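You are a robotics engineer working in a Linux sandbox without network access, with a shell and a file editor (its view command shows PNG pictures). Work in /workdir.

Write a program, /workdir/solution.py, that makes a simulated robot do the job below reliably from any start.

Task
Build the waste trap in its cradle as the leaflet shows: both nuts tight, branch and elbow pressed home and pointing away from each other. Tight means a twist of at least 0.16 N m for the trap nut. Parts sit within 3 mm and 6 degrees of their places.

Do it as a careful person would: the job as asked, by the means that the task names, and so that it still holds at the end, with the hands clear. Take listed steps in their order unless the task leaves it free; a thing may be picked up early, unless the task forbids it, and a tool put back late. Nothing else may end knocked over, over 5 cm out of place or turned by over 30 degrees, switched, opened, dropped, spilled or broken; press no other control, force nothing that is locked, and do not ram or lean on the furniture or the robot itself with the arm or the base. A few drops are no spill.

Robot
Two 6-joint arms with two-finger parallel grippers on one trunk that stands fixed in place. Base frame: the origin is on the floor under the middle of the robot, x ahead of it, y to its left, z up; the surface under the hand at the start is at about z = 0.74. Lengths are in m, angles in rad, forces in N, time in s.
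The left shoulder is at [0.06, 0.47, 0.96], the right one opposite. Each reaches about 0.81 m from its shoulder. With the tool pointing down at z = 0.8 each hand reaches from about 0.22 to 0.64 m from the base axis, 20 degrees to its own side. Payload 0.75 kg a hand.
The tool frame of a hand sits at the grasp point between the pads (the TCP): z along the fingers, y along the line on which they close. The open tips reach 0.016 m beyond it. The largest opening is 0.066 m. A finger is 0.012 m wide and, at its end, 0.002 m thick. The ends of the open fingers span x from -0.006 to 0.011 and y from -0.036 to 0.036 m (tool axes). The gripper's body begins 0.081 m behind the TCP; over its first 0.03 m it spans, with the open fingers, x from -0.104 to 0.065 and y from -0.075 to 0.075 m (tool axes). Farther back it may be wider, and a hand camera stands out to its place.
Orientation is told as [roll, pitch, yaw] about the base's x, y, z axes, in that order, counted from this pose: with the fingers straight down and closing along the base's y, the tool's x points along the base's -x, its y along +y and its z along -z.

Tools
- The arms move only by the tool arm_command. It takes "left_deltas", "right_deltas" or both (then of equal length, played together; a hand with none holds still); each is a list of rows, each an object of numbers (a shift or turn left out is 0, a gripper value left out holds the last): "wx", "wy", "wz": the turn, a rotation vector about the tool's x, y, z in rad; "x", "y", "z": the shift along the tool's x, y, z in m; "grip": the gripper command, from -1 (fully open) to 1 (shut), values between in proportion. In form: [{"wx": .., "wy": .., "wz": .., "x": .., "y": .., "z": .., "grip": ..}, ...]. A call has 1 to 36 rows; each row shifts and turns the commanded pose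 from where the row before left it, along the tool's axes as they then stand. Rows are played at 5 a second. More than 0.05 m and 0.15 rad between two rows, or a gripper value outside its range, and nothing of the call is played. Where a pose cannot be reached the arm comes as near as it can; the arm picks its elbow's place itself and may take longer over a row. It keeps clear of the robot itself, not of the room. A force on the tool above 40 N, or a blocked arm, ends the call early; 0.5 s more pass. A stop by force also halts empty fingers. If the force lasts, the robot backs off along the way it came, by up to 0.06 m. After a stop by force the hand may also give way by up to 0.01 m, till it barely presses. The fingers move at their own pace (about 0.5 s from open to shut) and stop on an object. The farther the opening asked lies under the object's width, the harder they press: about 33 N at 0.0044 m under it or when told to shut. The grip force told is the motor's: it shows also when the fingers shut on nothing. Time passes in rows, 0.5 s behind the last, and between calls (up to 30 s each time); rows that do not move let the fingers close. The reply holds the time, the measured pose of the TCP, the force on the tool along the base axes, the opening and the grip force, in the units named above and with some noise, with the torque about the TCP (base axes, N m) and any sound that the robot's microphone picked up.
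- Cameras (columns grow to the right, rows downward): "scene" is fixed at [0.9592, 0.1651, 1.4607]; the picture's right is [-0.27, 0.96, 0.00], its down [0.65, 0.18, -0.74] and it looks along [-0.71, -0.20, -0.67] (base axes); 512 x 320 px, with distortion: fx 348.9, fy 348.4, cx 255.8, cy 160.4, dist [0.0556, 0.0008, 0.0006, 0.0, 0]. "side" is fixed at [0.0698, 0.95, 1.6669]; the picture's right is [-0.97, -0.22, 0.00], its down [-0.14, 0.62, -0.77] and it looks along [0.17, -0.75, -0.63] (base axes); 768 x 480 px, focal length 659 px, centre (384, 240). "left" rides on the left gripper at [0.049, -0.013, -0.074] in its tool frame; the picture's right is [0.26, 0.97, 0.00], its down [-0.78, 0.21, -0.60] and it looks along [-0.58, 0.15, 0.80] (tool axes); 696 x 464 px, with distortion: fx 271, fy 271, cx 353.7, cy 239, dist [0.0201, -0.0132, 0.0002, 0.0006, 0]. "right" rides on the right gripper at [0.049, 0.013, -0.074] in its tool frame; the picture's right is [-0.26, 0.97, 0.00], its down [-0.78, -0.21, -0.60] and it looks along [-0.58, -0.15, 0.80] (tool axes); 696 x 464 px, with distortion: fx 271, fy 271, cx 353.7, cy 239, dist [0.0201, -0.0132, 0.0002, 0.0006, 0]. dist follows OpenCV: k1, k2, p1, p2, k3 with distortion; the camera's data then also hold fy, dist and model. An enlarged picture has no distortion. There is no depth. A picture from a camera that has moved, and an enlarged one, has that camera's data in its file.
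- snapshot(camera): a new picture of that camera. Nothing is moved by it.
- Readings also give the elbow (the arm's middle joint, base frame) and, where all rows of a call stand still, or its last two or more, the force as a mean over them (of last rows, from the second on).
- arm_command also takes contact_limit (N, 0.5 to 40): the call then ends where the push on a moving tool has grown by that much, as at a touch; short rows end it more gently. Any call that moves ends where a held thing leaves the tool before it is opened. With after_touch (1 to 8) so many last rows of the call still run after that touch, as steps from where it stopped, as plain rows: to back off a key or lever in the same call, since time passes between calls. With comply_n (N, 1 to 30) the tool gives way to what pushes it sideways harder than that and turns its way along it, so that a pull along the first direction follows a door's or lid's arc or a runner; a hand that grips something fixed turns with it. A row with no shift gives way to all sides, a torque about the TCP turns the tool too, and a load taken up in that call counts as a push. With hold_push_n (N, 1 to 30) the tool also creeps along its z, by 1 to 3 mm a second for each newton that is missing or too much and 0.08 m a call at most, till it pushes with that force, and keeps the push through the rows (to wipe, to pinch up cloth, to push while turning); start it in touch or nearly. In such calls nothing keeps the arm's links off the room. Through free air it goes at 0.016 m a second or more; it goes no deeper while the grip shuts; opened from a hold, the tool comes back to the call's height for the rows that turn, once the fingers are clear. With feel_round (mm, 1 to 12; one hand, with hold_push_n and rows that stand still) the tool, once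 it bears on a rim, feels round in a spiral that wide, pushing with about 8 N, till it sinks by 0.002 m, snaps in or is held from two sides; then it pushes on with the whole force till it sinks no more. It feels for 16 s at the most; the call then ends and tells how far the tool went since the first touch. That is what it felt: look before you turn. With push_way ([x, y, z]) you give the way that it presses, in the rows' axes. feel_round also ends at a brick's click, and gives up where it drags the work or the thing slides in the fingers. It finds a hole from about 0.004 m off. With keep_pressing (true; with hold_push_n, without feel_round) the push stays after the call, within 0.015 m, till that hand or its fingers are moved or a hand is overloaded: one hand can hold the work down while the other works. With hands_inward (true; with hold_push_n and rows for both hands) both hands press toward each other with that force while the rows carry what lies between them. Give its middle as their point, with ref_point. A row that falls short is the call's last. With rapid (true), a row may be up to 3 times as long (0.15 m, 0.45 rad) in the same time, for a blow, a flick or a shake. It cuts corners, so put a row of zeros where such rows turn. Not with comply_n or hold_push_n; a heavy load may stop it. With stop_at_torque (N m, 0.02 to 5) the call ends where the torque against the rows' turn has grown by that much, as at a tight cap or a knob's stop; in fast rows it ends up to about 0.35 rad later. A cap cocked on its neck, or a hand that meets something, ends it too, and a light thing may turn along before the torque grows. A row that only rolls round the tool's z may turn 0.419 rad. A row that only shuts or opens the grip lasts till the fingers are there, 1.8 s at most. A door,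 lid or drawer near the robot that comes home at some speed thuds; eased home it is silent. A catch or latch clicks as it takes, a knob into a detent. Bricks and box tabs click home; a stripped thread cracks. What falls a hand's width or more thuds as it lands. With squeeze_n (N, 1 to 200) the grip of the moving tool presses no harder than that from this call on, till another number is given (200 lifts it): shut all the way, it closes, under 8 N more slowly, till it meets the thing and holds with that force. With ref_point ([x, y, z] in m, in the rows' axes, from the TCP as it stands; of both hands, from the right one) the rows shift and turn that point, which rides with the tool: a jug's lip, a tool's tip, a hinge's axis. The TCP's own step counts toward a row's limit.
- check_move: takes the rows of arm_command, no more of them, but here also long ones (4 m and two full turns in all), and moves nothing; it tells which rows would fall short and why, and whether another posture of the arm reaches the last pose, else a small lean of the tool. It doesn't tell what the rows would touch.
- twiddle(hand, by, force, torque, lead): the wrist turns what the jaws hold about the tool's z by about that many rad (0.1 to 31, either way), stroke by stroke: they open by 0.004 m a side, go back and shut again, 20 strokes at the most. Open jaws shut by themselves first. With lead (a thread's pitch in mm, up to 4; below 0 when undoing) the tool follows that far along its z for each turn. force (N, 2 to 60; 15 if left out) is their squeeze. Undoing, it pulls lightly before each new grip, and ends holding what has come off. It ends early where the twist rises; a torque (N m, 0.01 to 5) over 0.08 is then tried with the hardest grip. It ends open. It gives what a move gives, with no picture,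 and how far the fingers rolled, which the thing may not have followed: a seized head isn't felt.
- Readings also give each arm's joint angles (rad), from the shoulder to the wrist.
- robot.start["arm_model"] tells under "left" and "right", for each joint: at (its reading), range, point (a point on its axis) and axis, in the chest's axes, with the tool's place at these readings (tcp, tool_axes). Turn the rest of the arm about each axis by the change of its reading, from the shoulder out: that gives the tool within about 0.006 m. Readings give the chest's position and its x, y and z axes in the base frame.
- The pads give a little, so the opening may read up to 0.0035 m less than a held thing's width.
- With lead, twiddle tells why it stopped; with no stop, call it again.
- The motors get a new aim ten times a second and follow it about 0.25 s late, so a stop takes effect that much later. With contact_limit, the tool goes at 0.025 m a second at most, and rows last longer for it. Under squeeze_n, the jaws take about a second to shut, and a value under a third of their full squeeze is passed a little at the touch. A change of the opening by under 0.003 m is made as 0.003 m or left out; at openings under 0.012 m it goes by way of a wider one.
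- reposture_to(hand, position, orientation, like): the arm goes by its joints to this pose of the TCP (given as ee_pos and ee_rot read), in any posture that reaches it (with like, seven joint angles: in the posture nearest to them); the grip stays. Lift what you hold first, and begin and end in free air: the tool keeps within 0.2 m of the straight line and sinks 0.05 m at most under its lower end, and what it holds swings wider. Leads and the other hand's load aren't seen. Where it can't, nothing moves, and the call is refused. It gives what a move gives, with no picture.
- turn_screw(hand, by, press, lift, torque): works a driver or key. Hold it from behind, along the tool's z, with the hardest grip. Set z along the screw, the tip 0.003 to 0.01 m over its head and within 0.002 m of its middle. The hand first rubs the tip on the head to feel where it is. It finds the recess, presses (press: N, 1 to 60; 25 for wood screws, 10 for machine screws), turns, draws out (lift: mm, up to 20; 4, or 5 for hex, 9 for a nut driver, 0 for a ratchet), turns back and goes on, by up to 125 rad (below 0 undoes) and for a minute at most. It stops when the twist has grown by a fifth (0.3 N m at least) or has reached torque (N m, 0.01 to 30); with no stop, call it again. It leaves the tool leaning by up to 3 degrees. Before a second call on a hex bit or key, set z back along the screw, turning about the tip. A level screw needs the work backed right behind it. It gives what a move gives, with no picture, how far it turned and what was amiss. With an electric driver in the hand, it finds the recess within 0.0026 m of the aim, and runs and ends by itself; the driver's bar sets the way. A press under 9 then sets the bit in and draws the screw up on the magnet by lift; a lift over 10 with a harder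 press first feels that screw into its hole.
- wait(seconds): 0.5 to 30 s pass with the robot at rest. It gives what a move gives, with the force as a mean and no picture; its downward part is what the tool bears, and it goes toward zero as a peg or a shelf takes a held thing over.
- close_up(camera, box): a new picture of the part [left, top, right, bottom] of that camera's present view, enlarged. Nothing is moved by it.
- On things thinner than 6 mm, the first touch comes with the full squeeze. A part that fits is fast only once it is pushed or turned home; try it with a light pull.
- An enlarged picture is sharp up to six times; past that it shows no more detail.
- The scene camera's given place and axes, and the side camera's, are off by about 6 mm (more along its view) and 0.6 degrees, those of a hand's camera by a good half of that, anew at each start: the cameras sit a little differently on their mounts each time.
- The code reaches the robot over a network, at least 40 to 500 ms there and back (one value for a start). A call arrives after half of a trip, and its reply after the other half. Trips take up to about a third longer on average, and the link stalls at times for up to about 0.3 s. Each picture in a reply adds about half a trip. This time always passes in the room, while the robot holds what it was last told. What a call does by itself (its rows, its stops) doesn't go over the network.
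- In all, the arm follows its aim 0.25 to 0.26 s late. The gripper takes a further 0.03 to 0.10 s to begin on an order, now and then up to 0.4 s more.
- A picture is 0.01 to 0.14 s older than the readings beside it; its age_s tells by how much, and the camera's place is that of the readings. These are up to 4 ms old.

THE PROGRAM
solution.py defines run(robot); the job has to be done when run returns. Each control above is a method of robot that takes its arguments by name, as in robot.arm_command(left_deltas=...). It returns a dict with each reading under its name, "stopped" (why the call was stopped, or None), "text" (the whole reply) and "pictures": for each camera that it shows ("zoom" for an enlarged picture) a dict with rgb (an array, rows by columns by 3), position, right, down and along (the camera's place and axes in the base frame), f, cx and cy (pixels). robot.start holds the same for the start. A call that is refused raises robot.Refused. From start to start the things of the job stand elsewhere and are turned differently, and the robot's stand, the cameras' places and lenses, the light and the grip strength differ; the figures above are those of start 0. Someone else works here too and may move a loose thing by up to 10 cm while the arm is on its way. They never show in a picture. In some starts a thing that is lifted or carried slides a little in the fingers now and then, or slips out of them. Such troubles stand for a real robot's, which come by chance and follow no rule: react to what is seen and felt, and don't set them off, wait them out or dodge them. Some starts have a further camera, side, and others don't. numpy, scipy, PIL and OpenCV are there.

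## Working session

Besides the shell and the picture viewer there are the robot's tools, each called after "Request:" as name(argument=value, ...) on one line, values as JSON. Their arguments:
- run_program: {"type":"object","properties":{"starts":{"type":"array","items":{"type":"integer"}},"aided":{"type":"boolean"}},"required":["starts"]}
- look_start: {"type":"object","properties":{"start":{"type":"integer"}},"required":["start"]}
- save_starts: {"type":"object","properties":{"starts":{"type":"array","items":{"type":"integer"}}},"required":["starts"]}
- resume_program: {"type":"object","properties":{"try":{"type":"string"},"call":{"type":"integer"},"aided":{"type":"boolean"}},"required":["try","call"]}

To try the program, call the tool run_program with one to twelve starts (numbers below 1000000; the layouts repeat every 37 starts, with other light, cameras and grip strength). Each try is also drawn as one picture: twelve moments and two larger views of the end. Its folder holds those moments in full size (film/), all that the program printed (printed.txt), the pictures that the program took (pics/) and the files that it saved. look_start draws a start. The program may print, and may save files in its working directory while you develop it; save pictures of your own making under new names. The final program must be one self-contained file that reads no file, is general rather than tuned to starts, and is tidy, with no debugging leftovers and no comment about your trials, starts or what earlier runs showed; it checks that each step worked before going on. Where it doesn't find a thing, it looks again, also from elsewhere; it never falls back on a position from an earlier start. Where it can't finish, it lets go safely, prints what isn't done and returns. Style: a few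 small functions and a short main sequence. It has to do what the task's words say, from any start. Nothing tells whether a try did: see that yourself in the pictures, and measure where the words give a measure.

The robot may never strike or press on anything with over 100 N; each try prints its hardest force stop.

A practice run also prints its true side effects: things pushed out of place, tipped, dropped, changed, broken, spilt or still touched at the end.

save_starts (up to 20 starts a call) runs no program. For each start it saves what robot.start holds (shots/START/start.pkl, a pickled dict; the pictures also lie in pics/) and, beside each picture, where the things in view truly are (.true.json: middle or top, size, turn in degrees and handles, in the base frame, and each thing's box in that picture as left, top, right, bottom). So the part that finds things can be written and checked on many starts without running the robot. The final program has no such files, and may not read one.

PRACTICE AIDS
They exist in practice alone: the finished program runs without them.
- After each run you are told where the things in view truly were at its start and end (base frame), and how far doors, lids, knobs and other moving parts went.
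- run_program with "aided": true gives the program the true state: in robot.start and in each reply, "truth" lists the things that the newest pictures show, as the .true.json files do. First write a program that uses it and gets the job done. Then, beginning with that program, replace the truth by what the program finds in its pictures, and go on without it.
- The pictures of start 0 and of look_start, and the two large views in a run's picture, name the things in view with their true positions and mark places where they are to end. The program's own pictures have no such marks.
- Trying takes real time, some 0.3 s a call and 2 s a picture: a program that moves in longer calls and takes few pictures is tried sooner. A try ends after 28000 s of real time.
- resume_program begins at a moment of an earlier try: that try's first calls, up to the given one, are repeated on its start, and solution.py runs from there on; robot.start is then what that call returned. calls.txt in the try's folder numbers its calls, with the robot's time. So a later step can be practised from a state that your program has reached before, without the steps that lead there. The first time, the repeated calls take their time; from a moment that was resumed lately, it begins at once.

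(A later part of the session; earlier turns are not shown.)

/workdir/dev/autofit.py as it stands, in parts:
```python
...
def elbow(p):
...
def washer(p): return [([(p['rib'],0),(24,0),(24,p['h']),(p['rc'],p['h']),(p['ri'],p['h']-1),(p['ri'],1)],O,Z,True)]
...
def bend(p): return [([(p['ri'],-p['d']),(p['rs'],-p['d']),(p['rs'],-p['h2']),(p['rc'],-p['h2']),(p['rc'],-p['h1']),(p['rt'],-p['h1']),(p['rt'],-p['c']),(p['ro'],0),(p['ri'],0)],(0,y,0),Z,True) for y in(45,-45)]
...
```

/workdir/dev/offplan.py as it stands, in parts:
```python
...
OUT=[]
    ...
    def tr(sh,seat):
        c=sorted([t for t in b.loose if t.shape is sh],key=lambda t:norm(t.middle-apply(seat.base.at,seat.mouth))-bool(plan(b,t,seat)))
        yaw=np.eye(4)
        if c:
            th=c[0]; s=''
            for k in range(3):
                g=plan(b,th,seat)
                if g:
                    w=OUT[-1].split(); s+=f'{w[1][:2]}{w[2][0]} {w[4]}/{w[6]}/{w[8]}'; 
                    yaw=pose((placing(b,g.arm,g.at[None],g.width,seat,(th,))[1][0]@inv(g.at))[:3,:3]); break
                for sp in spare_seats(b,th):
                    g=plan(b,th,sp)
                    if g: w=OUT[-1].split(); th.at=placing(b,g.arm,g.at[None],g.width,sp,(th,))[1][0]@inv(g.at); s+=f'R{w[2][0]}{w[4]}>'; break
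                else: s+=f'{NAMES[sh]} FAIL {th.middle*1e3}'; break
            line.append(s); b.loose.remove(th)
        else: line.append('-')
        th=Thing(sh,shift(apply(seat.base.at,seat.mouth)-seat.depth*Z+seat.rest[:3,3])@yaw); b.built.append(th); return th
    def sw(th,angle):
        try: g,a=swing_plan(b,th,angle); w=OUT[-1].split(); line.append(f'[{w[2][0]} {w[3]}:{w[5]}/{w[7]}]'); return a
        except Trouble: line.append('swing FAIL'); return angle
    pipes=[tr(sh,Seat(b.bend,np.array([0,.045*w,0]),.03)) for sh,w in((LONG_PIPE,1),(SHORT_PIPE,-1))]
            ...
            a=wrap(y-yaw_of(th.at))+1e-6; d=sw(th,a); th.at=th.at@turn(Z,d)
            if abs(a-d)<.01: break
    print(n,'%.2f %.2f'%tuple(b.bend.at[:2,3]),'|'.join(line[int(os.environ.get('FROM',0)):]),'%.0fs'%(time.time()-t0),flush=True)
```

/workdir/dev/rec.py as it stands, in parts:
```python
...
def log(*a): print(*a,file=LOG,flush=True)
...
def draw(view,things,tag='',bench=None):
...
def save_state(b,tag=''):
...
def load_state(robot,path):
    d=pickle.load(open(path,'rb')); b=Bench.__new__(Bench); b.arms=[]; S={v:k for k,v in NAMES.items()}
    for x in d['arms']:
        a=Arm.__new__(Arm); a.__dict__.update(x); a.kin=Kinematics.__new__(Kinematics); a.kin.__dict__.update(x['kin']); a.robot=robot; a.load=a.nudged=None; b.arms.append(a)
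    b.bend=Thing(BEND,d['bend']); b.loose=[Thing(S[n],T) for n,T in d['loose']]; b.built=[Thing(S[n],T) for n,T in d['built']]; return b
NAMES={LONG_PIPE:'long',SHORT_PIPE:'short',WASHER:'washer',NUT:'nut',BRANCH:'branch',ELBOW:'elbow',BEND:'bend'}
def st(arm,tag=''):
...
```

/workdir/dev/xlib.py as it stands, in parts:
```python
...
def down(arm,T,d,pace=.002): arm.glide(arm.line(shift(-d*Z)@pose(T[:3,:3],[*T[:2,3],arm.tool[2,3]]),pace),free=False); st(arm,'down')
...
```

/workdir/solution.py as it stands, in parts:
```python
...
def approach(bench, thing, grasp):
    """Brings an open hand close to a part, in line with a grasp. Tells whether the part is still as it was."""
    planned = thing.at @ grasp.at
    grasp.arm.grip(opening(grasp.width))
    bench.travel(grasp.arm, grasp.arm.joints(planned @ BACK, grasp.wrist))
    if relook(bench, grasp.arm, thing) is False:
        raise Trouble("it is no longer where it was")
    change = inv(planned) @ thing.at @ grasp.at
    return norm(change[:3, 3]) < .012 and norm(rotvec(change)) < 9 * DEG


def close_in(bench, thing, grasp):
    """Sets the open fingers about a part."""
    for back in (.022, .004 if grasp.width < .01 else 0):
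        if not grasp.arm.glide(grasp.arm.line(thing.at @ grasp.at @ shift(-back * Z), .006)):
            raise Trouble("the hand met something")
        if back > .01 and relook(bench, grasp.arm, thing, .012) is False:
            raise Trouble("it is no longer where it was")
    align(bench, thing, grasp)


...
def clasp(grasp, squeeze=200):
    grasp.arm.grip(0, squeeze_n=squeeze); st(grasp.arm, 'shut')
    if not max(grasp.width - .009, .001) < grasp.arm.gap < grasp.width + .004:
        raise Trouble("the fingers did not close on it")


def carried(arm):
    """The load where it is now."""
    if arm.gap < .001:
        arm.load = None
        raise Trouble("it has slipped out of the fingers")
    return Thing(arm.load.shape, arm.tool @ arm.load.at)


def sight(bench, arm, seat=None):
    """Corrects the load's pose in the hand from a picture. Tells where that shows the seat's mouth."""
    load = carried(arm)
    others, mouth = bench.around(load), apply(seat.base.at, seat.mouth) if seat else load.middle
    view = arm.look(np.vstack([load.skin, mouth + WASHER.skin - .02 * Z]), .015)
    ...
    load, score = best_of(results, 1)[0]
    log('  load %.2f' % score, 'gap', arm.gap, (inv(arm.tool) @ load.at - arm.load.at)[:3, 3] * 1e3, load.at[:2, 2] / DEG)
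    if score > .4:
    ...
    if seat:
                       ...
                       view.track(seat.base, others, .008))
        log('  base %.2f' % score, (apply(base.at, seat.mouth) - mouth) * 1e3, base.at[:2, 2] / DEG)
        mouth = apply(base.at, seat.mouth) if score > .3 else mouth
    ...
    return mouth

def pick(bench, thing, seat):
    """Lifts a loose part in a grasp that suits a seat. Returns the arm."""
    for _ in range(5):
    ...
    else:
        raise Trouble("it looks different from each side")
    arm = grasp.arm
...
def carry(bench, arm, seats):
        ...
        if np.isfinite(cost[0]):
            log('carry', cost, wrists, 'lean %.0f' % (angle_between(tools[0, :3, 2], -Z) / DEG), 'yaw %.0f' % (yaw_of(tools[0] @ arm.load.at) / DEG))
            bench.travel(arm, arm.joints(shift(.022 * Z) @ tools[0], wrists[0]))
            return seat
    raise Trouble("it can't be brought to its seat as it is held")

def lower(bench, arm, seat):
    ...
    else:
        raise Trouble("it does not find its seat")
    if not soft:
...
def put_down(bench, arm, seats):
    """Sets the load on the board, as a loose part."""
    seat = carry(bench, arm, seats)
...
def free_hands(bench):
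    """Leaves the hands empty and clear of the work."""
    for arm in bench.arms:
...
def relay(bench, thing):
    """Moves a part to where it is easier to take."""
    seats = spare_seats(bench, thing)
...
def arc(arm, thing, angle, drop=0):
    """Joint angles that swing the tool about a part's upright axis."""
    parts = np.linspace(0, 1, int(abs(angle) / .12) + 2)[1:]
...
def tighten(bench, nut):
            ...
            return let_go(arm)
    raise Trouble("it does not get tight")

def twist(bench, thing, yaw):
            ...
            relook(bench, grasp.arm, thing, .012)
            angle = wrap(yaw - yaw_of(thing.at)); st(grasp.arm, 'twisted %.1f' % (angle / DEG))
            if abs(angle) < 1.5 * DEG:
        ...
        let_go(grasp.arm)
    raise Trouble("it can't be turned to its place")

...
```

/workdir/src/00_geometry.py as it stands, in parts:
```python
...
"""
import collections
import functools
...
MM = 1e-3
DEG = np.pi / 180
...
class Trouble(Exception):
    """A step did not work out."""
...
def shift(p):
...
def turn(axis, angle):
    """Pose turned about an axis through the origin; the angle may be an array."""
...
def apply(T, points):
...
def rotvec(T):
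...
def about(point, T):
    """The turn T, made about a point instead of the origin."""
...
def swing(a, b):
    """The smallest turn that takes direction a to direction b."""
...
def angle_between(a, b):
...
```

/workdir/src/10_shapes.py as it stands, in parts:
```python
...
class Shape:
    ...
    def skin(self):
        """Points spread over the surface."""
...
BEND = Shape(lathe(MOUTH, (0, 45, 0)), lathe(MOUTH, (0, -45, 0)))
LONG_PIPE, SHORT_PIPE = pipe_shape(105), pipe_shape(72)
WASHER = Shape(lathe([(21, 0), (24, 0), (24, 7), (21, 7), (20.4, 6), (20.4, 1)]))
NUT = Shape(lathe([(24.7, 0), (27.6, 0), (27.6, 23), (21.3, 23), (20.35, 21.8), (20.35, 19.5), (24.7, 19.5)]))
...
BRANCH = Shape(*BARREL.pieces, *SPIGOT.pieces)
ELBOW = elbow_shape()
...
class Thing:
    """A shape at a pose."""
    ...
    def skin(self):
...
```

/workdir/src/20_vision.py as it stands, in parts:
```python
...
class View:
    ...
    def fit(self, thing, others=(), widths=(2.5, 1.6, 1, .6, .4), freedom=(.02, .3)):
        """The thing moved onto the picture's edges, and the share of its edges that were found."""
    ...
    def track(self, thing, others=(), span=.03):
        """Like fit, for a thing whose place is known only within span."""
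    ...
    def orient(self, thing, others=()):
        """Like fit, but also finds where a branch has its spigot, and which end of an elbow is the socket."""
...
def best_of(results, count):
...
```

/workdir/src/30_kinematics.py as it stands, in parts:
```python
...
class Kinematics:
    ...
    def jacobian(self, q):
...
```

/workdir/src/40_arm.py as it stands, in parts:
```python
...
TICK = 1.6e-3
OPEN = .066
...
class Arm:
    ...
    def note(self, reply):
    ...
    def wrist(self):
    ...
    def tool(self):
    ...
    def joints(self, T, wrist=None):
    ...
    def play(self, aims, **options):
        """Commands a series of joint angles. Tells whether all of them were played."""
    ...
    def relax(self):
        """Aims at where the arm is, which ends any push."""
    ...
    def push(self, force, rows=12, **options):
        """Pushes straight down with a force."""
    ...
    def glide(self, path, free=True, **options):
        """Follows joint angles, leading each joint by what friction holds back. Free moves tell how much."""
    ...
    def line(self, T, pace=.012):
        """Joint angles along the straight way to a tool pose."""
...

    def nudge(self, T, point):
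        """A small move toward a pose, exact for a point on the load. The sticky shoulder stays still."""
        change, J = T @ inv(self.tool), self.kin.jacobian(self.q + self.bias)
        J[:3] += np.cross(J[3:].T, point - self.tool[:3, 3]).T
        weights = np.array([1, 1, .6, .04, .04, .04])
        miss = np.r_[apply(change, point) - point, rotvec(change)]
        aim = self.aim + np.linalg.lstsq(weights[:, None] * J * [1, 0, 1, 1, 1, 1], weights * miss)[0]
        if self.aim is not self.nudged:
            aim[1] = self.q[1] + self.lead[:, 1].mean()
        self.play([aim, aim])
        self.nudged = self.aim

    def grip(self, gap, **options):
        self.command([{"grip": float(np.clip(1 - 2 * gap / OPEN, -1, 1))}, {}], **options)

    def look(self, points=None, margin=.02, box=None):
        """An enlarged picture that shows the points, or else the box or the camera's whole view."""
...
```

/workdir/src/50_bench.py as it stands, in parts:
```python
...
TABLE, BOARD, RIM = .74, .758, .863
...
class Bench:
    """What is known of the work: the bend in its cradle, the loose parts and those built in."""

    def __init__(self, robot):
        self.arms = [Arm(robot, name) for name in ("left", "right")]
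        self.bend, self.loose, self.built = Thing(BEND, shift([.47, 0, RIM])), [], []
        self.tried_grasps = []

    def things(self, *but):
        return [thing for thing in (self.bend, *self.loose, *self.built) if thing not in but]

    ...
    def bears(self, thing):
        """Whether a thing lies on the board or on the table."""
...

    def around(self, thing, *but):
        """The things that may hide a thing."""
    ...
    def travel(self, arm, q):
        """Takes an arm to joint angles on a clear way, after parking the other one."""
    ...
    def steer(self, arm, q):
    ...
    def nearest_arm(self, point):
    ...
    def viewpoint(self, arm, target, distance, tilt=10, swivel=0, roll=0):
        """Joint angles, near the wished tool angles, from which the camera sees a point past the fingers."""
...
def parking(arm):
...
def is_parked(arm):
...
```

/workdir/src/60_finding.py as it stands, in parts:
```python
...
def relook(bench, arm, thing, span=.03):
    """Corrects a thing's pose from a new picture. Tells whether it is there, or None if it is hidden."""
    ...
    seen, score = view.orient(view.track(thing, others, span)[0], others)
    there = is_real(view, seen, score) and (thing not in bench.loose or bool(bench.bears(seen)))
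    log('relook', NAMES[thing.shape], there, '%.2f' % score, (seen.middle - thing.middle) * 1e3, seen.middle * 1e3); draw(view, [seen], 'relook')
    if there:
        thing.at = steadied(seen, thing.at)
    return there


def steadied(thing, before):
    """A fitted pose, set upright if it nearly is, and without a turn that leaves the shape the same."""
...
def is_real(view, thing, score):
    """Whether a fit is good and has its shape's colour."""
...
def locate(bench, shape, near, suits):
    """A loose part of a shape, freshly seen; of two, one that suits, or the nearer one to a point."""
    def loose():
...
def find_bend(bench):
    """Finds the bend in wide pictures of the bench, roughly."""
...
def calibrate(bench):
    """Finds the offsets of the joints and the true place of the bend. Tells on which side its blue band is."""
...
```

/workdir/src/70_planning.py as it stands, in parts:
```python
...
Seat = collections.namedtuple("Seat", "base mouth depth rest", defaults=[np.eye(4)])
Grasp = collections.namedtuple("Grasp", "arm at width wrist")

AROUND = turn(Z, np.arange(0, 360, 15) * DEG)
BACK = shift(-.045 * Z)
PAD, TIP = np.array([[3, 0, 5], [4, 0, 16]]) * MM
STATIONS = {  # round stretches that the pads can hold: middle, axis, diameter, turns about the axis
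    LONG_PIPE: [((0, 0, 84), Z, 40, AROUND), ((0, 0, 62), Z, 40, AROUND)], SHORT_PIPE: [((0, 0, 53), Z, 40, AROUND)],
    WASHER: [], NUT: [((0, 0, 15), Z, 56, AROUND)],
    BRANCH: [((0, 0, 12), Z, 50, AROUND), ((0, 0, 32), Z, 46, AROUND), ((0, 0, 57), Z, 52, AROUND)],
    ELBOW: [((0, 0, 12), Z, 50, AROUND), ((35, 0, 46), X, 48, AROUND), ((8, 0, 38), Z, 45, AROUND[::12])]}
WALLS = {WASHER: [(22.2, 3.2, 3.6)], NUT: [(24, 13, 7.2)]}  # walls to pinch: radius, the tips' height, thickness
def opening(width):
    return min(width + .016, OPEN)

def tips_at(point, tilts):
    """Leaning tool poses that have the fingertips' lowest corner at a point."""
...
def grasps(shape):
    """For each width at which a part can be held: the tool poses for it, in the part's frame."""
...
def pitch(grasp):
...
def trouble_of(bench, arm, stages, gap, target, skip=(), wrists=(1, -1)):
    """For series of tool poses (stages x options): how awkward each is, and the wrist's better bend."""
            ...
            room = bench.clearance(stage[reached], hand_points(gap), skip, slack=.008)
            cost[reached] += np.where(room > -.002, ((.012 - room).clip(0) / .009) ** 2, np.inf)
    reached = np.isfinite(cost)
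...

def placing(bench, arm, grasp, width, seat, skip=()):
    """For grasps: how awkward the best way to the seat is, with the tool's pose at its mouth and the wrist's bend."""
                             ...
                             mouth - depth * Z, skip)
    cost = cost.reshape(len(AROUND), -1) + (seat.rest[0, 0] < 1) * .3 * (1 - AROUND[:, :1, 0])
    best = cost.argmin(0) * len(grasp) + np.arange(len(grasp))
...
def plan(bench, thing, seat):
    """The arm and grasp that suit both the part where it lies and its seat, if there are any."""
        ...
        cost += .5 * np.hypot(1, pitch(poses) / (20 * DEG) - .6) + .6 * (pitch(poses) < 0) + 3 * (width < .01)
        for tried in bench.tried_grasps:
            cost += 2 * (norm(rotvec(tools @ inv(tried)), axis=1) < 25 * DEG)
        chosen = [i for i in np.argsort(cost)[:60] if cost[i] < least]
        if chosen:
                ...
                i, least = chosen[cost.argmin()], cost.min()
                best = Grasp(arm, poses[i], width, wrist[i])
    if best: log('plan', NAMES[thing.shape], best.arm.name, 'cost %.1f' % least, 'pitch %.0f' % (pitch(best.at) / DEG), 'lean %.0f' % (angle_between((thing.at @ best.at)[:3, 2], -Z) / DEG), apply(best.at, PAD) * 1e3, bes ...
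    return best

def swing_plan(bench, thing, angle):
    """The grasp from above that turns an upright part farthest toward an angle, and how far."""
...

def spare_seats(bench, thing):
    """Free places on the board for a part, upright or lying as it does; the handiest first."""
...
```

```bash
cd /workdir && cp -r src /tmp/src_034 && python3 - <<'E'
p='src/40_arm.py'; s=open(p).read()
a=s.index('    def nudge('); b=s.index('    def grip(')
s=s[:a]+'''    def nudge(self, T, point):
        """A small move toward a pose, exact for a point on the load. The sticky shoulder stays still."""
        change, J = T @ inv(self.tool), self.kin.jacobian(self.q + self.bias)
        J[:3] += np.cross(J[3:].T, point - self.tool[:3, 3]).T
        weights = np.array([1, 1, .6, .04, .04, .04])
        miss = np.r_[apply(change, point) - point, rotvec(change)]
        step = np.linalg.lstsq(weights[:, None] * J * [1, 0, 1, 1, 1, 1], weights * miss)[0]
        slack = self.q + self.lead.mean(0)
        aim = step + np.where((np.abs(step) > TICK) & ((self.aim - slack) * step < 0), slack, self.aim)
        if self.aim is not self.nudged:
            aim[1] = slack[1]
        self.play([aim, aim])
        self.nudged = self.aim

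'''+s[b:]
open(p,'w').write(s)

p='src/50_bench.py'; s=open(p).read()
s=s.replace('''    """What is known of the work: the bend in its cradle, the loose parts and those built in."""''','''    """What is known of the work: the bend in its cradle, the loose parts, those built in, and the newest."""''')
s=s.replace('''        self.bend, self.loose, self.built = Thing(BEND, shift([.47, 0, RIM])), [], []
        self.tried_grasps = []
''','''        self.bend = Thing(BEND, shift([.47, 0, RIM]))
        self.loose, self.built, self.newest, self.tried_grasps = [], [], [], []
''')
s=s.replace("(self.bend, *self.loose, *self.built) if","(self.bend, *self.loose, *self.built, *self.newest) if")
s=s.replace('''    def around(self, thing, *but):''','''    def follow(self, thing):
        """Shifts the rest of the trap after one of its parts, where the loose board has slid."""
        x, y, _ = apply(inv(self.bend.at), thing.at[:3, 3])
        moved = self.bend.at[:3, :3] @ [x, y - np.copysign(.045, y), 0]
        if norm(moved) > .004:
            log('FOLLOW', moved * 1e3)
            for other in self.things(thing, *self.loose):
                other.at = shift(moved) @ other.at

    def around(self, thing, *but):''')
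open(p,'w').write(s)

p='src/60_finding.py'; s=open(p).read()
s=s.replace("(thing not in bench.loose or bool(bench.bears(seen)))","bool(bench.bears(seen) or not bench.bears(thing))")
s=s.replace('''        thing.at = steadied(seen, thing.at)
    return there''','''        thing.at = steadied(seen, thing.at)
        if thing in bench.newest and score > .55:
            bench.follow(thing)
    return there''')
open(p,'w').write(s)

p='src/70_planning.py'; s=open(p).read()
s=s.replace('Grasp = collections.namedtuple("Grasp", "arm at width wrist")','''# A grasp is the tool's pose in the part's frame; `swing` is how far it can turn the part.
Grasp = collections.namedtuple("Grasp", "arm at width wrist cost swing", defaults=[1, 0, 0])
CRAMPED = 20  # the cost of a way on which the hand may brush something''')
s=s.replace("((8, 0, 38), Z, 45, AROUND[::12])]}","((3, 0, 33), Z, 45, AROUND[::12]),\n            ((8, 0, 38), Z, 45, AROUND[::12])]}")
s=s.replace("cost[reached] += np.where(room > -.002, ((.012 - room).clip(0) / .009) ** 2, np.inf)",
 "cost[reached] += np.where(room > -.01, ((.012 - room).clip(0) / .009) ** 2 + CRAMPED * (room < -.002), np.inf)")
s=s.replace('''def placing(bench, arm, grasp, width, seat, skip=()):''','''def novelty_cost(bench, tools):
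    """Makes the grasps dearer that were tried on this part before."""
    return sum(2 * (norm(rotvec(tools @ inv(tried)), axis=1) < 25 * DEG) for tried in bench.tried_grasps)


def placing(bench, arm, grasp, width, seat, skip=()):''')
s=s.replace('''    cost = cost.reshape(len(AROUND), -1) + (seat.rest[0, 0] < 1) * .3 * (1 - AROUND[:, :1, 0])''','''    cost = cost.reshape(len(AROUND), -1) + .3 * (1 - AROUND[:, :1, 0]) * (not np.allclose(seat.rest[:3, :3], np.eye(3)))''')
s=s.replace('''        for tried in bench.tried_grasps:
            cost += 2 * (norm(rotvec(tools @ inv(tried)), axis=1) < 25 * DEG)
''','''        cost += novelty_cost(bench, tools)
''')
s=s.replace("best = Grasp(arm, poses[i], width, wrist[i])","best = Grasp(arm, poses[i], width, wrist[i], least)")
a=s.index('def swing_plan('); b=s.index('def spare_seats(')
s=s[:a]+'''def swing_plan(bench, thing, angle=0):
    """The grasp from above that turns an upright part farthest toward an angle."""
    best, parts = None, np.linspace(0, 1, int(abs(angle) / (10 * DEG)) + 2)
    for arm, (width, poses) in itertools.product(bench.arms, grasps(thing.shape)[:len(STATIONS[thing.shape])]):
        poses = poses[(pitch(poses) > -.1) & (poses[:, 2, 2] < -.55) & (np.abs(poses[:, 2, 1]) < .1)]
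        tools = thing.at @ turn(Z, parts * angle)[:, None] @ poses
        stages = np.array([tools, [tools[0] @ BACK, *tools[1:]]]).reshape(2, -1, 4, 4)
        cost = trouble_of(bench, arm, stages, opening(width), thing.middle, (thing,), (1,))[0].reshape(len(parts), -1)
        cost[1:][np.abs(np.diff(arm.joints(tools, 1), axis=0)).max(-1) > .5] = np.inf
        cost = (np.maximum.accumulate(cost) - 4 * np.sqrt(parts)[:, None] + pitch(poses) + 10 * width
                + 60 * norm(apply(poses, PAD)[:, :2], axis=1) + .3 * novelty_cost(bench, tools[0]))[1:]
        if cost.size and cost.min() < (best.cost if best else np.inf):
            step, i = np.unravel_index(cost.argmin(), cost.shape)
            best = Grasp(arm, poses[i], width, 1, cost.min(), parts[step + 1] * angle)
    if best: log('swing', NAMES[thing.shape], best.arm.name, '%.0f of %.0f' % (best.swing / DEG, angle / DEG), 'pitch %.0f' % (pitch(best.at) / DEG), '%.1f' % best.cost, apply(best.at, PAD) * 1e3)
    return best


def poke_plan(bench, base, height, gap, drop, rider):
    """The way for both fingertips down along a part from a height; one is to meet the rider's high side."""
    poses = (AROUND[:, None] @ tips_at(height * Z, np.arange(0, 46, 7.5) * DEG)).reshape(-1, 4, 4)
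    tools, best = base.at @ poses, None
    for arm in bench.arms:
        stages = np.array([shift(-drop * Z) @ tools, tools, tools @ BACK])
        cost = trouble_of(bench, arm, stages, gap, rider.middle, (base, rider), (1,))[0]
        cost += 2 * pitch(poses) - 5 * np.abs(tools[:, :3, 1] @ rider.at[:3, 2])
        if cost.min() < (best.cost if best else np.inf):
            best = Grasp(arm, poses[cost.argmin()], gap - SPARE, 1, cost.min())
    if best: log('poke', best.arm.name, 'pitch %.0f' % (pitch(best.at) / DEG), '%.1f' % best.cost)
    return best


'''+s[b:]
s=s.replace("return min(width + .016, OPEN)","return min(width + SPARE, OPEN)")
s=s.replace("BACK = shift(-.045 * Z)\n","BACK = shift(-.045 * Z)\nSPARE = .016\n")
open(p,'w').write(s)
E
cat > src/80_handling.py <<'E'

# ---------------------------------------------------------------- picking and placing

def reach(bench, thing, planner):
    """Sets the open fingers about a part, planning anew till it is seen to lie as expected. Returns the grasp."""
    for _ in range(5):
        grasp = planner()
        if not grasp:
            raise Trouble("no hand can get at it")
        arm, planned = grasp.arm, thing.at @ grasp.at
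        arm.grip(opening(grasp.width))
        bench.travel(arm, arm.joints(planned @ BACK, grasp.wrist))
        watch(bench, arm, thing, .03)
        change = inv(planned) @ thing.at @ grasp.at
        if norm(change[:3, 3]) < .012 and norm(rotvec(change)) < 9 * DEG:
            break
    else:
        raise Trouble("it looks different from each side")
    bench.tried_grasps.append(planned)
    move_to(arm, thing.at @ grasp.at @ shift(-.022 * Z))
    planned = thing.at @ grasp.at
    watch(bench, arm, thing)
    if norm(rotvec(inv(planned) @ thing.at @ grasp.at)) > 20 * DEG:
        raise Trouble("it does not lie as it seemed to")
    move_to(arm, thing.at @ grasp.at @ shift(-.004 * (grasp.width < .01) * Z))
    align(bench, thing, grasp)
    return grasp


def watch(bench, arm, thing, span=.012):
    if relook(bench, arm, thing, span) is False and relook(bench, arm, thing, 2 * span) is False:
        raise Trouble("it is no longer where it was")


def move_to(arm, T):
    if not arm.glide(arm.line(T, .006)):
        raise Trouble("the hand met something")


def align(bench, thing, grasp):
    """Corrects the fingers till they are seen at their place about a part."""
    arm, within = grasp.arm, np.array([2.5, 2, .7] if grasp.width < .005 else [2.5, 2.5, 2.5]) * MM
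    for attempt in range(14):
        relook(bench, arm, thing, .012)
        miss = apply(inv(arm.tool) @ thing.at @ grasp.at, TIP) - TIP
        log('  miss', miss * 1e3)
        if (np.abs(miss) < within * (1 + attempt / 12)).all():
            return
        if norm(miss) > .007:
            move_to(arm, thing.at @ grasp.at)
        else:
            arm.nudge(thing.at @ grasp.at, apply(arm.tool, TIP))
    raise Trouble("the fingers do not get to their place")


def clasp(grasp, squeeze=200):
    grasp.arm.grip(0, squeeze_n=squeeze); st(grasp.arm, 'shut')
    if not max(grasp.width - .009, .001) < grasp.arm.gap < grasp.width + .004:
        raise Trouble("the fingers did not close on it")


def let_go(arm):
    """Opens the fingers and draws them clear. From a pinch they open wide, which frees a tip that is wedged in."""
    pinch, arm.load = arm.gap < .01, None
    arm.grip(.029 if pinch else opening(arm.gap + .002))
    arm.glide(arm.line(shift(.03 * Z) @ arm.tool if pinch else arm.tool @ BACK, .005), free=False)


def carried(arm):
    """The load where it is now."""
    if arm.gap < .001:
        arm.load = None
        raise Trouble("it has slipped out of the fingers")
    return Thing(arm.load.shape, arm.tool @ arm.load.at)


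def sight(bench, arm, seat=None):
    """Corrects the load's pose in the hand from a picture. Tells where that shows the seat's mouth."""
    load = carried(arm)
    others, mouth = bench.around(load), apply(seat.base.at, seat.mouth) if seat else load.middle
    view = arm.look(np.vstack([load.skin, mouth + WASHER.skin - .02 * Z]), .015)
    results = [view.fit(load, others)]
    for angle in np.array([0, -12, 12, -25, 25]) * DEG if results[0][1] < .62 else ():
        pivot = arm.tool @ about(PAD, turn(Y, angle)) @ inv(arm.tool)
        seen, score = view.track(Thing(load.shape, pivot @ load.at), others, .012)
        results.append((seen, score - .04))
    load, score = best_of(results, 1)[0]
    log('  load %.2f' % score, 'gap', arm.gap, (inv(arm.tool) @ load.at - arm.load.at)[:3, 3] * 1e3, load.at[:2, 2] / DEG)
    if score > .38:
        arm.load.at = inv(arm.tool) @ load.at
    if seat:
        others = [load, *bench.around(seat.base)]
        base, score = (view.fit(seat.base, others, freedom=(.002, .008)) if seat.base is bench.bend else
                       view.track(seat.base, others, .01))
        seen = apply(base.at, seat.mouth)
        log('  base %.2f' % score, (seen - mouth) * 1e3, base.at[:2, 2] / DEG)
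        if score > .3 and abs(seen[2] - mouth[2]) < .005:
            mouth = seen
    draw(view, [load] + ([base] if seat else []), 'sight', bench)
    return mouth


def pick(bench, thing, seat):
    """Lifts a loose part in a grasp that suits a seat. Returns the arm."""
    grasp = reach(bench, thing, lambda: plan(bench, thing, seat))
    arm = grasp.arm
    clasp(grasp)
    bench.loose.remove(thing)
    arm.load = Thing(thing.shape, inv(arm.tool) @ thing.at)
    arm.glide(arm.line(shift(.03 * Z) @ arm.tool))
    sight(bench, arm)
    return arm


def carry(bench, arm, seats):
    """Brings the load over the handiest of some seats, and returns that seat."""
    ways = [placing(bench, arm, inv(arm.load.at)[None], arm.gap, seat) for seat in seats]
    i = np.argmin([cost[0] + .5 * i for i, (cost, _, _) in enumerate(ways)])
    (cost,), (tool,), (wrist,) = ways[i]
    if not np.isfinite(cost):
        raise Trouble("it can't be brought to its seat as it is held")
    log('carry', i, cost, wrist, 'lean %.0f' % (angle_between(tool[:3, 2], -Z) / DEG), 'yaw %.0f' % (yaw_of(tool @ arm.load.at) / DEG))
    bench.travel(arm, arm.joints(shift(.024 * Z) @ tool, wrist))
    return seats[i]


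def lower(bench, arm, seat):
    """Guides the load onto its base by sight and down along it. A washer is only started; it slides on by itself."""
    pushes, soft = 0, arm.load.shape is WASHER
    for _ in range(50):
        mouth, load = sight(bench, arm, seat), carried(arm)
        lip = (load.at @ inv(seat.rest))[:3, 3]
        aside, height = norm((lip - mouth)[:2]), lip[2] - mouth[2]
        over = shift(mouth - lip) @ about(lip, swing(load.at[:3, 2], Z)) @ arm.tool
        log('lower', (lip - mouth) * 1e3, ((arm.aim - arm.q) * 1e3).round())
        if soft and aside < .002 and height < min(-.0021 + .0004 * pushes, -.0011):
            return
        if not soft and height < -.0035 and aside < min(-height, .006):
            depth = seat.depth - .008 * (load.shape in (BRANCH, ELBOW))
            return arm.glide(arm.line(shift(-depth * Z) @ over, .004), free=False)
        if height > .009 or aside > .005:
            arm.glide(arm.line(shift((.006 if height > .009 else .012) * Z) @ over, .004), free=height > .002)
            pushes = 0
        elif pushes < 4 and aside < (.003 if height < -.001 else .0016 if pushes else .0011):
            arm.nudge(shift(min(height - .002, -.002 if soft else -.004) * Z) @ over, lip)
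            pushes += 1
        else:
            arm.nudge(shift(.0025 * Z) @ over, lip)
            pushes = 0
    raise Trouble("it does not find its seat")


def put_down(bench, arm, seats):
    """Sets the load on the board, as a loose part."""
    seat = carry(bench, arm, seats)
    sight(bench, arm)
    load = carried(arm)
    level = about(load.middle, swing(load.at[:3, :3] @ seat.rest[2, :3], Z))
    arm.glide(arm.line(shift((BOARD - apply(level, load.skin)[:, 2].min()) * Z) @ level @ arm.tool, .004), free=False)
    st(arm, 'put down'); log((carried(arm).skin[:, 2].min() - BOARD) * 1e3)
    bench.loose.append(carried(arm))
    let_go(arm)


def free_hands(bench):
    """Leaves the hands empty and clear of the work."""
    for arm in bench.arms:
        with contextlib.suppress(Trouble):
            if arm.load:
                arm.glide(arm.line(shift(.03 * Z) @ arm.tool, .006), free=False)
                put_down(bench, arm, spare_seats(bench, carried(arm)))
        with contextlib.suppress(Trouble):
            if not is_parked(arm):
                let_go(arm)
                bench.steer(arm, parking(arm))


def relay(bench, thing):
    """Moves a part to where it is easier to take."""
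    seats = spare_seats(bench, thing)
    plans = [plan(bench, thing, seat) for seat in seats]
    i = np.argmin([grasp.cost + .5 * i if grasp else np.inf for i, grasp in enumerate(plans)])
    log('RELAY', i, seats[i].mouth)
    put_down(bench, pick(bench, thing, seats[i]), seats[i:] + seats[:i])


def bring(bench, shape, seat):
    """Finds a part and sets it on its base, by way of the board if no single grasp will do."""
    def handy(part):
        grasp = plan(bench, part, seat)
        return bool(grasp) and grasp.cost < CRAMPED

    for relays_left in (2, 1, 0):
        thing = locate(bench, shape, apply(seat.base.at, seat.mouth), handy)
        if handy(thing) or not relays_left:
            break
        relay(bench, thing)
    arm = pick(bench, thing, seat)
    carry(bench, arm, [seat])
    lower(bench, arm, seat); st(arm, 'down')
    bench.newest = [carried(arm)]
    let_go(arm)


def shortfall(thing, seat):
    """How far a part on its base is above its place."""
    return (thing.at @ inv(seat.rest))[2, 3] - apply(seat.base.at, seat.mouth)[2] + seat.depth


def on_seat(bench, shape, seat):
    """Looks for a part on its base, if need be from several sides. One that only lies on top counts as loose."""
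    mouth = apply(seat.base.at, seat.mouth)
    arm, others = bench.nearest_arm(mouth), [seat.base, *bench.around(seat.base, *bench.newest)]
    poses = np.array([shift(mouth - depth * Z + seat.rest[:3, 3]) @ around
                      for depth in np.arange(seat.depth + .001, -.004, -.006)
                      for around in (AROUND if shape is ELBOW else AROUND[:1])])
    arm.grip(OPEN)
    for swivel in (0, 45, -45):
        bench.travel(arm, bench.viewpoint(arm, apply(poses, shape.middle).mean(0), .19, 20, swivel))
        view = arm.look(apply(poses, shape.skin[::9]).reshape(-1, 3), .015)
        seen, score = best_of([view.fit(Thing(shape, at), others, (4, 2.5, 1.6, 1, .6, .4), (.004, lean))
                               for at in poses for lean in ((.01, .3) if shape is WASHER else (.1,))], 1)[0]
        seen, score = view.orient(seen, others)
        log('SEAT', NAMES[shape], '%.2f' % score, (seen.at[:2, 3] - mouth[:2]) * 1e3, 'short %.1f' % (shortfall(seen, seat) * 1e3), seen.at[:2, 2] / DEG, 'yaw %.1f' % (yaw_of(inv(seat.rest) @ seen.at) / DEG)); draw(view, [seen], 'seat', bench)
        if is_real(view, seen, score - .05):
            seen.at = steadied(seen, seen.at)
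            seated = norm(seen.at[:2, 3] - mouth[:2]) < .009 and shortfall(seen, seat) < seat.depth - .002
            bench.newest = [seen] if seated else []
            bench.loose += [] if seated else [seen]
            return seen if seated else None
    bench.newest = []
    return None


# ---------------------------------------------------------------- finishing a part on its base

def yaw_of(T):
    return np.arctan2(T[1, 0], T[0, 0])


def arc(arm, thing, angle, drop=0):
    """Joint angles that swing the tool about a part's upright axis."""
    parts = np.linspace(0, 1, int(abs(angle) / .12) + 2)[1:]
    return arm.joints(shift(-drop * parts[:, None] * Z) @ about(thing.at[:3, 3], turn(Z, angle * parts)) @ arm.tool)


def sink(bench, thing, seat):
    """Tells whether a part is down. If not, it is taken again and eased down."""
    if shortfall(thing, seat) < .004:
        return True
    grasp = reach(bench, thing, lambda: swing_plan(bench, thing))
    clasp(grasp)
    grasp.arm.glide(grasp.arm.line(shift(-shortfall(thing, seat) * Z) @ grasp.arm.tool, .004), free=False)
    let_go(grasp.arm)
    return False


def shove(bench, washer, seat):
    """Tells whether a washer is down. If not, a fingertip on either side of the pipe pushes it there."""
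    if shortfall(washer, seat) < .007:
        return True
    pipe, top = seat.base, apply(inv(seat.base.at), washer.skin)[:, 2].max()
    drop = top - (seat.mouth[2] - seat.depth) - .008
    arm = reach(bench, pipe, lambda: poke_plan(bench, pipe, top + .004, .044, drop, washer)).arm
    arm.glide(arm.line(shift(-drop * Z) @ arm.tool, .004), free=False); st(arm, 'shoved')
    let_go(arm)
    return False


def stroke(arm, path, twists):
    """Turns a nut along a path. Tells whether it met a firm twist; `twists` gathers the readings of free running."""
    for piece in np.array_split(path, (len(path) + 6) // 7):
        whole = arm.glide(piece, free=False, stop_at_torque=.22)
        twist = arm.reply[arm.name + "_moment"][2]
        log('   piece', whole, twist, arm.gap)
        if not whole or twist > np.median(twists or [.2]) + .22:
            return whole or "torque" in (arm.reply["stopped"] or "")
        twists.append(twist)
    return False


def tighten(bench, nut, seat):
    """Screws a nut down, stroke by stroke, till it is deep on its thread and firm in two strokes running."""
    if shortfall(nut, seat) > .006:
        return sink(bench, nut, seat)
    grasp = reach(bench, nut, lambda: swing_plan(bench, nut, -240 * DEG))
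    arm, twists, firm, top = grasp.arm, [], 0, nut.at[2, 3]
    for _ in range(int(10 * np.pi / -grasp.swing) + 4):
        clasp(grasp, 15)
        angle = max(grasp.swing, -35 * DEG) if firm else grasp.swing
        path = np.vstack([arm.q, arc(arm, nut, angle, -.003 * angle / (2 * np.pi))])
        firm = firm + 1 if stroke(arm, path[1:], twists) else 0
        done = norm(path - arm.q, axis=1).argmin()
        st(arm, 'stroke %d/%d h %.1f firm %d' % (done, len(path), (nut.at[2, 3] - RIM) * 1e3, firm))
        if firm > 1 and nut.at[2, 3] < max(RIM - .007, top - .0055):
            let_go(arm)
            return True
        arm.grip(OPEN)
        arm.glide(path[done::-1])
        align(bench, nut, grasp)
    raise Trouble("it does not get tight")


def twist(bench, thing, seat):
    """Turns a part on its pipe till it points the right way. Ends holding it; returns the arm."""
    def miss():
        return yaw_of(seat.rest @ inv(thing.at))

    for _ in range(6):
        grasp = reach(bench, thing, lambda: swing_plan(bench, thing, miss()))
        clasp(grasp)
        arm, angle = grasp.arm, np.clip(miss(), min(grasp.swing, 0) - .1, max(grasp.swing, 0) + .1)
        for _ in range(5):
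            before = arm.tool
            arm.glide(arc(arm, thing, angle), free=False)
            thing.at = thing.at @ turn(Z, rotvec(arm.tool @ inv(before))[2])
            relook(bench, arm, thing, .012)
            angle = miss(); st(arm, 'twisted %.1f' % (angle / DEG))
            if abs(angle) < 1.5 * DEG:
                return arm
            if abs(angle) > 12 * DEG:
                break
        let_go(arm)
    raise Trouble("it can't be turned to its place")


def press(arm):
    """Pushes harder and harder till a snap is heard, or with all that the arm gives. Tells whether the hand held."""
    start = arm.tool[2, 3]
    for force in (8, 14, 18, 22, 26, 30):
        arm.push(force); st(arm, 'press %d' % force)
        snapped, slipped = "snap" in arm.reply["text"], arm.tool[2, 3] < start - .035
        if snapped or slipped or arm.reply["stopped"]:
            break
    arm.relax()
    return snapped or not slipped


def press_home(bench, thing, seat):
    """Aims the branch or the elbow and presses it home: the elbow in the grip, the branch with the tips in its bore."""
    arm = twist(bench, thing, seat)
    if thing.shape is BRANCH:
        let_go(arm)
        arm = reach(bench, thing, lambda: poke_plan(bench, thing, .068, .028, .016, thing)).arm
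        try:
            pressed = press(arm)
        finally:
            arm.grip(.012)
            arm.glide(arm.line(shift(.04 * Z) @ arm.tool, .005), free=False)
    else:
        pressed = press(arm)
        let_go(arm)
    thing = on_seat(bench, thing.shape, seat)
    return pressed and thing and shortfall(thing, seat) < .003 and abs(yaw_of(inv(seat.rest) @ thing.at)) < 4 * DEG
E
cat > src/90_main.py <<'E'


# ---------------------------------------------------------------- the job

def install(bench, shape, seat, finish):
    """Brings a part to its seat and finishes it there; each further try goes by what is seen on the seat."""
    bench.tried_grasps, troubles = [], collections.Counter()
    for attempt in range(14):
        try:
            thing = on_seat(bench, shape, seat) if attempt else None
            if not thing:
                bring(bench, shape, seat)
            elif finish(bench, thing, seat):
                bench.built.append(bench.newest.pop())
                save_state(bench, NAMES[shape])
                return bench.built[-1]
        except Trouble as trouble:
            log('TROUBLE', NAMES[shape], trouble); print('trouble', NAMES[shape], trouble)
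            troubles[str(trouble)] += 1
            if troubles[str(trouble)] > 3:
                raise
            free_hands(bench)
    raise Trouble("it does not stay in its place")


def build(bench):
    """Follows the leaflet: pipes, washers, nuts, branch, elbow. The long pipe goes over the blue band."""
    find_bend(bench)
    side = calibrate(bench); save_state(bench, 'calibrated')
    ways, lengths = (side, -side), (.105, .072)
    pipes = [install(bench, shape, Seat(bench.bend, .045 * way * Y, .03), sink)
             for shape, way in zip((LONG_PIPE, SHORT_PIPE), ways)]
    for pipe, length in zip(pipes, lengths):
        install(bench, WASHER, Seat(pipe, length * Z, length - .03), shove)
    for pipe, length in zip(pipes, lengths):
        install(bench, NUT, Seat(pipe, length * Z, length - .0475, shift(-.0195 * Z)), tighten)
    for shape, pipe, length, way in zip((BRANCH, ELBOW), pipes, lengths, ways):
        outward = turn(Z, yaw_of(bench.bend.at) + way * np.pi / 2)
        install(bench, shape, Seat(pipe, length * Z, .02, outward), press_home)


STEPS = ["long pipe", "short pipe", "first washer", "second washer", "first nut", "second nut", "branch", "elbow"]


def run(robot):
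    bench = Bench(robot)
    try:
        build(bench)
    except Trouble as trouble:
        step, *rest = STEPS[len(bench.built):]
        print(f"Not done: {step} ({trouble})", *rest, sep=", ")
    finally:
        free_hands(bench)

E
sed -i 's/^import collections$/import collections\nimport contextlib/' src/00_geometry.py
python3 - <<'E'
p='/workdir/dev/rec.py'; s=open(p).read()
s=s.replace("b.bend=Thing(BEND,d['bend']); b.loose=","b.newest=[]; b.tried_grasps=[]; b.bend=Thing(BEND,d['bend']); b.loose=")
open(p,'w').write(s)
p='/workdir/dev/offplan.py'; s=open(p).read()
s=s.replace("try: g,a=swing_plan(b,th,angle); w=OUT[-1].split(); line.append(f'[{w[2][0]} {w[3]}:{w[5]}/{w[7]}]'); return a\n        except Trouble: line.append('swing FAIL'); return angle",
"g=swing_plan(b,th,angle)\n        if g: w=OUT[-1].replace('[',' ').split(); line.append(f'[{w[2][0]} {w[3]}:{w[5]}/{w[7]} c{w[8]} z{w[-1][:2]}]'); return g.swing\n        line.append('swing FAIL'); return angle")
s=s.replace("                if g:\n                    w=OUT[-1].split(); s+=f'{w[1][:2]}","                if g and (g.cost<CRAMPED or k==2):\n                    w=OUT[-1].split(); s+=f'{w[1][:2]}")
s=s.replace("""                for sp in spare_seats(b,th):
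                    g=plan(b,th,sp)
""","""                sps=spare_seats(b,th); gs=[plan(b,th,sp) for sp in sps]
                for sp in [sps[np.argmin([g.cost+.5*i if g else np.inf for i,g in enumerate(gs)])]]:
                    g=plan(b,th,sp)
""")
s=s.replace("            if abs(a-d)<.01: break","            if abs(a-d)<.01: break\n        if sh is BRANCH: g=poke_plan(b,th,.068,.028,.016,th); line.append(OUT[-1] if g else 'poke FAIL')")
s=s.replace("key=lambda t:norm(t.middle-apply(seat.base.at,seat.mouth))-bool(plan(b,t,seat)))","key=lambda t:norm(t.middle-apply(seat.base.at,seat.mouth))-((plan(b,t,seat) or Grasp(0,0,0,1,99)).cost<CRAMPED))")
open(p,'w').write(s)
E
cat > dev/x15.py <<'E'
@guard
def run(robot):
    bench=load_state(robot,'/workdir/runs/031_start23/state158.pkl'); arm=bench.arms[1]
    arm.note(robot.start); arm.aim=arm.q+np.array([-1,-23,-5,1,1,1])*1e-3; pipe=bench.built[0]
    bench.loose=[t for t in bench.loose if t.shape is not WASHER]
    let_go(arm); seat=Seat(pipe,.105*Z,.075)
    for k in range(3):
        w=on_seat(bench,WASHER,seat)
        if shove(bench,w,seat): break
E
dev/build.sh dev/rec.py dev/x15.py; cd dev; (FROM=4 OMP_NUM_THREADS=1 python3 offplan.py 3 23 25 10 > /tmp/a.txt 2>&1 &  FROM=4 OMP_NUM_THREADS=1 python3 offplan.py 0 5 18 33 > /tmp/b.txt 2>&1; wait); cat /tmp/a.txt /tmp/b.txt | tr -s ' ' | cut -c1-300
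```

```text
3 0.55 -0.05 Rr30.1>nul 2.1/37/37|[l -67:-240/45 c-0.4 z15]|Rl2.4>nur 1.8/22/22|[r -96:-240/22 c-1.1 z15]|brl 1.5/52/39|[l -67:-105/52 c-1.6 z57]|[r -38:-38/45 c-2.7 z12]|poke left pitch 45 1.6|elr 2.3/82/22|[r 75:75/37 c-2.8 z12] 38s
23 0.55 -0.10 nur 3.5/22/22|[r -29:-240/45 c0.3 z15]|Rl2.5>nur 1.7/15/15|[r -106:-240/22 c-1.3 z15]|brl 4.4/-112/27|[r 60:60/37 c-2.8 z12]|poke right pitch 37 1.3|elr 2.3/90/43|[r 0:0/22 c-3.1 z12] 32s
25 0.55 0.05 nul 2.1/22/22|[l -115:-240/37 c-1.0 z15]|Rl2.4>nul 2.8/37/37|[r -67:-240/45 c-0.4 z15]|brl 1.5/52/36|[l -105:-105/37 c-2.8 z12]|poke left pitch 30 1.0|elr 3.4/-90/53|[r 15:15/52 c-2.2 z12] 44s
10 0.50 0.05 nul 1.8/15/15|[l -154:-240/22 c-1.2 z15]|nur 2.0/30/30|[r -86:-240/37 c-0.8 z15]|brl 1.1/52/38|[l 0:0/15 c-3.2 z12]|poke left pitch 22 0.8|elr 2.0/90/43|[r 0:0/37 c-2.8 z12] 19s
0 0.40 0.00 nul 1.8/15/15|[l -192:-240/22 c-1.7 z15]|nur 1.6/-0/0|[r -154:-240/22 c-1.8 z15]|brr 1.4/52/36|[l 45:45/7 c-3.4 z12]|poke left pitch 15 0.5|elr 2.4/90/47|[r 0:0/7 c-3.2 z33] 35s
5 0.45 0.10 nul 1.8/15/15|[l -211:-240/22 c-1.9 z15]|nul 2.2/45/45|[r -77:-240/37 c-0.7 z15]|brl 1.1/52/36|[l 0:0/-0 c-3.5 z12]|poke left pitch -0 0.2|elr 2.0/90/43|[r 0:0/37 c-2.8 z12] 21s
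18 0.40 0.15 nul 1.8/15/15|[l -221:-240/22 c-2.0 z15]|nul 1.8/15/15|[l -77:-240/22 c-0.9 z15]|brl 1.3/52/36|[l -60:-60/-0 c-3.5 z12]|poke left pitch -0 -0.0|elr 3.5/-90/53|[l 0:0/-0 c-3.4 z33] 28s
33 0.50 -0.05 nur 2.9/45/45|[l -96:-240/37 c-0.8 z15]|nur 1.8/7/7|[r -125:-240/30 c-1.4 z15]|brl 1.1/52/36|[r 15:15/30 c-3.0 z12]|poke right pitch 30 1.2|elr 6.4/105/54|[r -19:-75/37 c-0.7 z12]|[r -9:-56/52 c-0.2 z12]|[r -19:-47/52 c-1.0 z12]|[r -28:-28/45 c-2.6 z12] 17s
```

Request:
resume_program(try="031_start23", call=187)

```text
start 23: the program ran to its end; ended at 342 s after 41 calls; force stops 0; side effects: none; picture: runs/036_start23/film.png
truly, at the start (base frame, m): long pipe middle [0.419, -0.086, 0.81], turned -40.0 degrees; sealing washer middle [0.44, 0.05, 0.771], turned -90.0 degrees; short pipe middle [0.515, -0.392, 0.794], turned 158.0 degrees; sealing washer middle [0.44, -0.25, 0.771], turned -90.0 degrees; trap nut middle [0.393, 0.223, 0.769], turned 39.0 degrees; appliance branch middle [0.64, 0.159, 0.777], turned 160.0 degrees; trap nut middle [0.42, -0.433, 0.769], turned -143.0 degrees; outlet elbow middle [0.654, -0.404, 0.781], turned -2.0 degrees; trap bend middle [0.55, -0.1, 0.811], turned -90.0 degrees; waste trap board middle [0.51, -0.1, 0.782], turned -90.0 degrees
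truly, at the end (base frame, m): long pipe middle [0.55, -0.055, 0.886], turned -23.0 degrees; sealing washer middle [0.564, 0.141, 0.769], turned -23.0 degrees; short pipe middle [0.551, -0.146, 0.869], turned 158.0 degrees; sealing washer middle [0.44, -0.25, 0.771], turned -90.0 degrees; trap nut middle [0.393, 0.223, 0.769], turned 39.0 degrees; appliance branch middle [0.64, 0.159, 0.777], turned 160.0 degrees; trap nut middle [0.42, -0.433, 0.769], turned -143.0 degrees; outlet elbow middle [0.654, -0.404, 0.781], turned -2.0 degrees; trap bend middle [0.55, -0.1, 0.811], turned -90.0 degrees; waste trap board middle [0.51, -0.1, 0.782], turned -90.0 degrees; leaflet middle [0.835, -0.041, 0.873], turned -81.0 degrees
```

```bash
cd /workdir && d=$(ls -d runs/*_start23 | tail -1); grep -v '#' $d/log.txt | tr -s ' ' | cut -c1-170; python3 dev/mont.py /tmp/m.png 4 380 $d/v*.jpg
```

```text
SEAT washer 0.85 [0.39 1.72] short 68.8 [-21.05 6.23] yaw 3.7
poke right pitch 30 -0.4
relook long True 0.84 [-0.01 1.36 -0.35] [559.64 -49.3 884.96]
relook long True 0.86 [-0.72 -0.57 -0.97] [558.92 -49.86 883.98]
relook long True 0.88 [0.8 0.36 1.36] [559.73 -49.5 885.35]
 miss [-2.42 0.28 -0.56]
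shoved t 292.1 tcp [559.63 -34.96 946.78] lead [-10. 54. 28. -16. 14. -17.] F [9.9, 12.9, 32.8] M [0.34, 0.59, 0.1] gap 0.0447 2.1 
SEAT washer 0.85 [0.19 0.71] short 68.1 [-20.2 8.3] yaw 8.9
poke right pitch 30 -0.6
relook long True 0.82 [-0.73 0.16 -1.27] [559. -49.33 884.08]
relook long True 0.87 [ 0.04 -0.08 0.53] [559.03 -49.41 884.61]
relook long True 0.89 [0.39 0.19 1.07] [559.43 -49.23 885.69]
 miss [-0.49 0.42 -0.74]
shoved t 315.2 tcp [561.53 -35.65 946.8 ] lead [-11. 51. 34. -14. 5. -13.] F [8.5, 10.5, 31.9] M [0.37, 0.58, 0.22] gap 0.0445 1.4 
SEAT washer 0.54 [4.97 1.99] short 64.6 [-14.25 14.96] yaw 1.3
poke right pitch 30 -0.7
relook long True 0.78 [ 1.13 -0.39 -0.11] [560.56 -49.61 885.57]
relook long True 0.81 [-0.85 -0.39 -1.36] [559.71 -50. 884.22]
relook long True 0.83 [-0.41 1.09 0. ] [559.29 -48.92 884.22]
 miss [ 1.52 1.7 -0.01]
shoved t 337.7 tcp [564.52 -39.58 945.8 ] lead [ -9. 50. 30. -11. -2. -21.] F [7.8, 9.6, 32.4] M [0.14, 0.83, 0.09] gap 0.0445 1.4 
```

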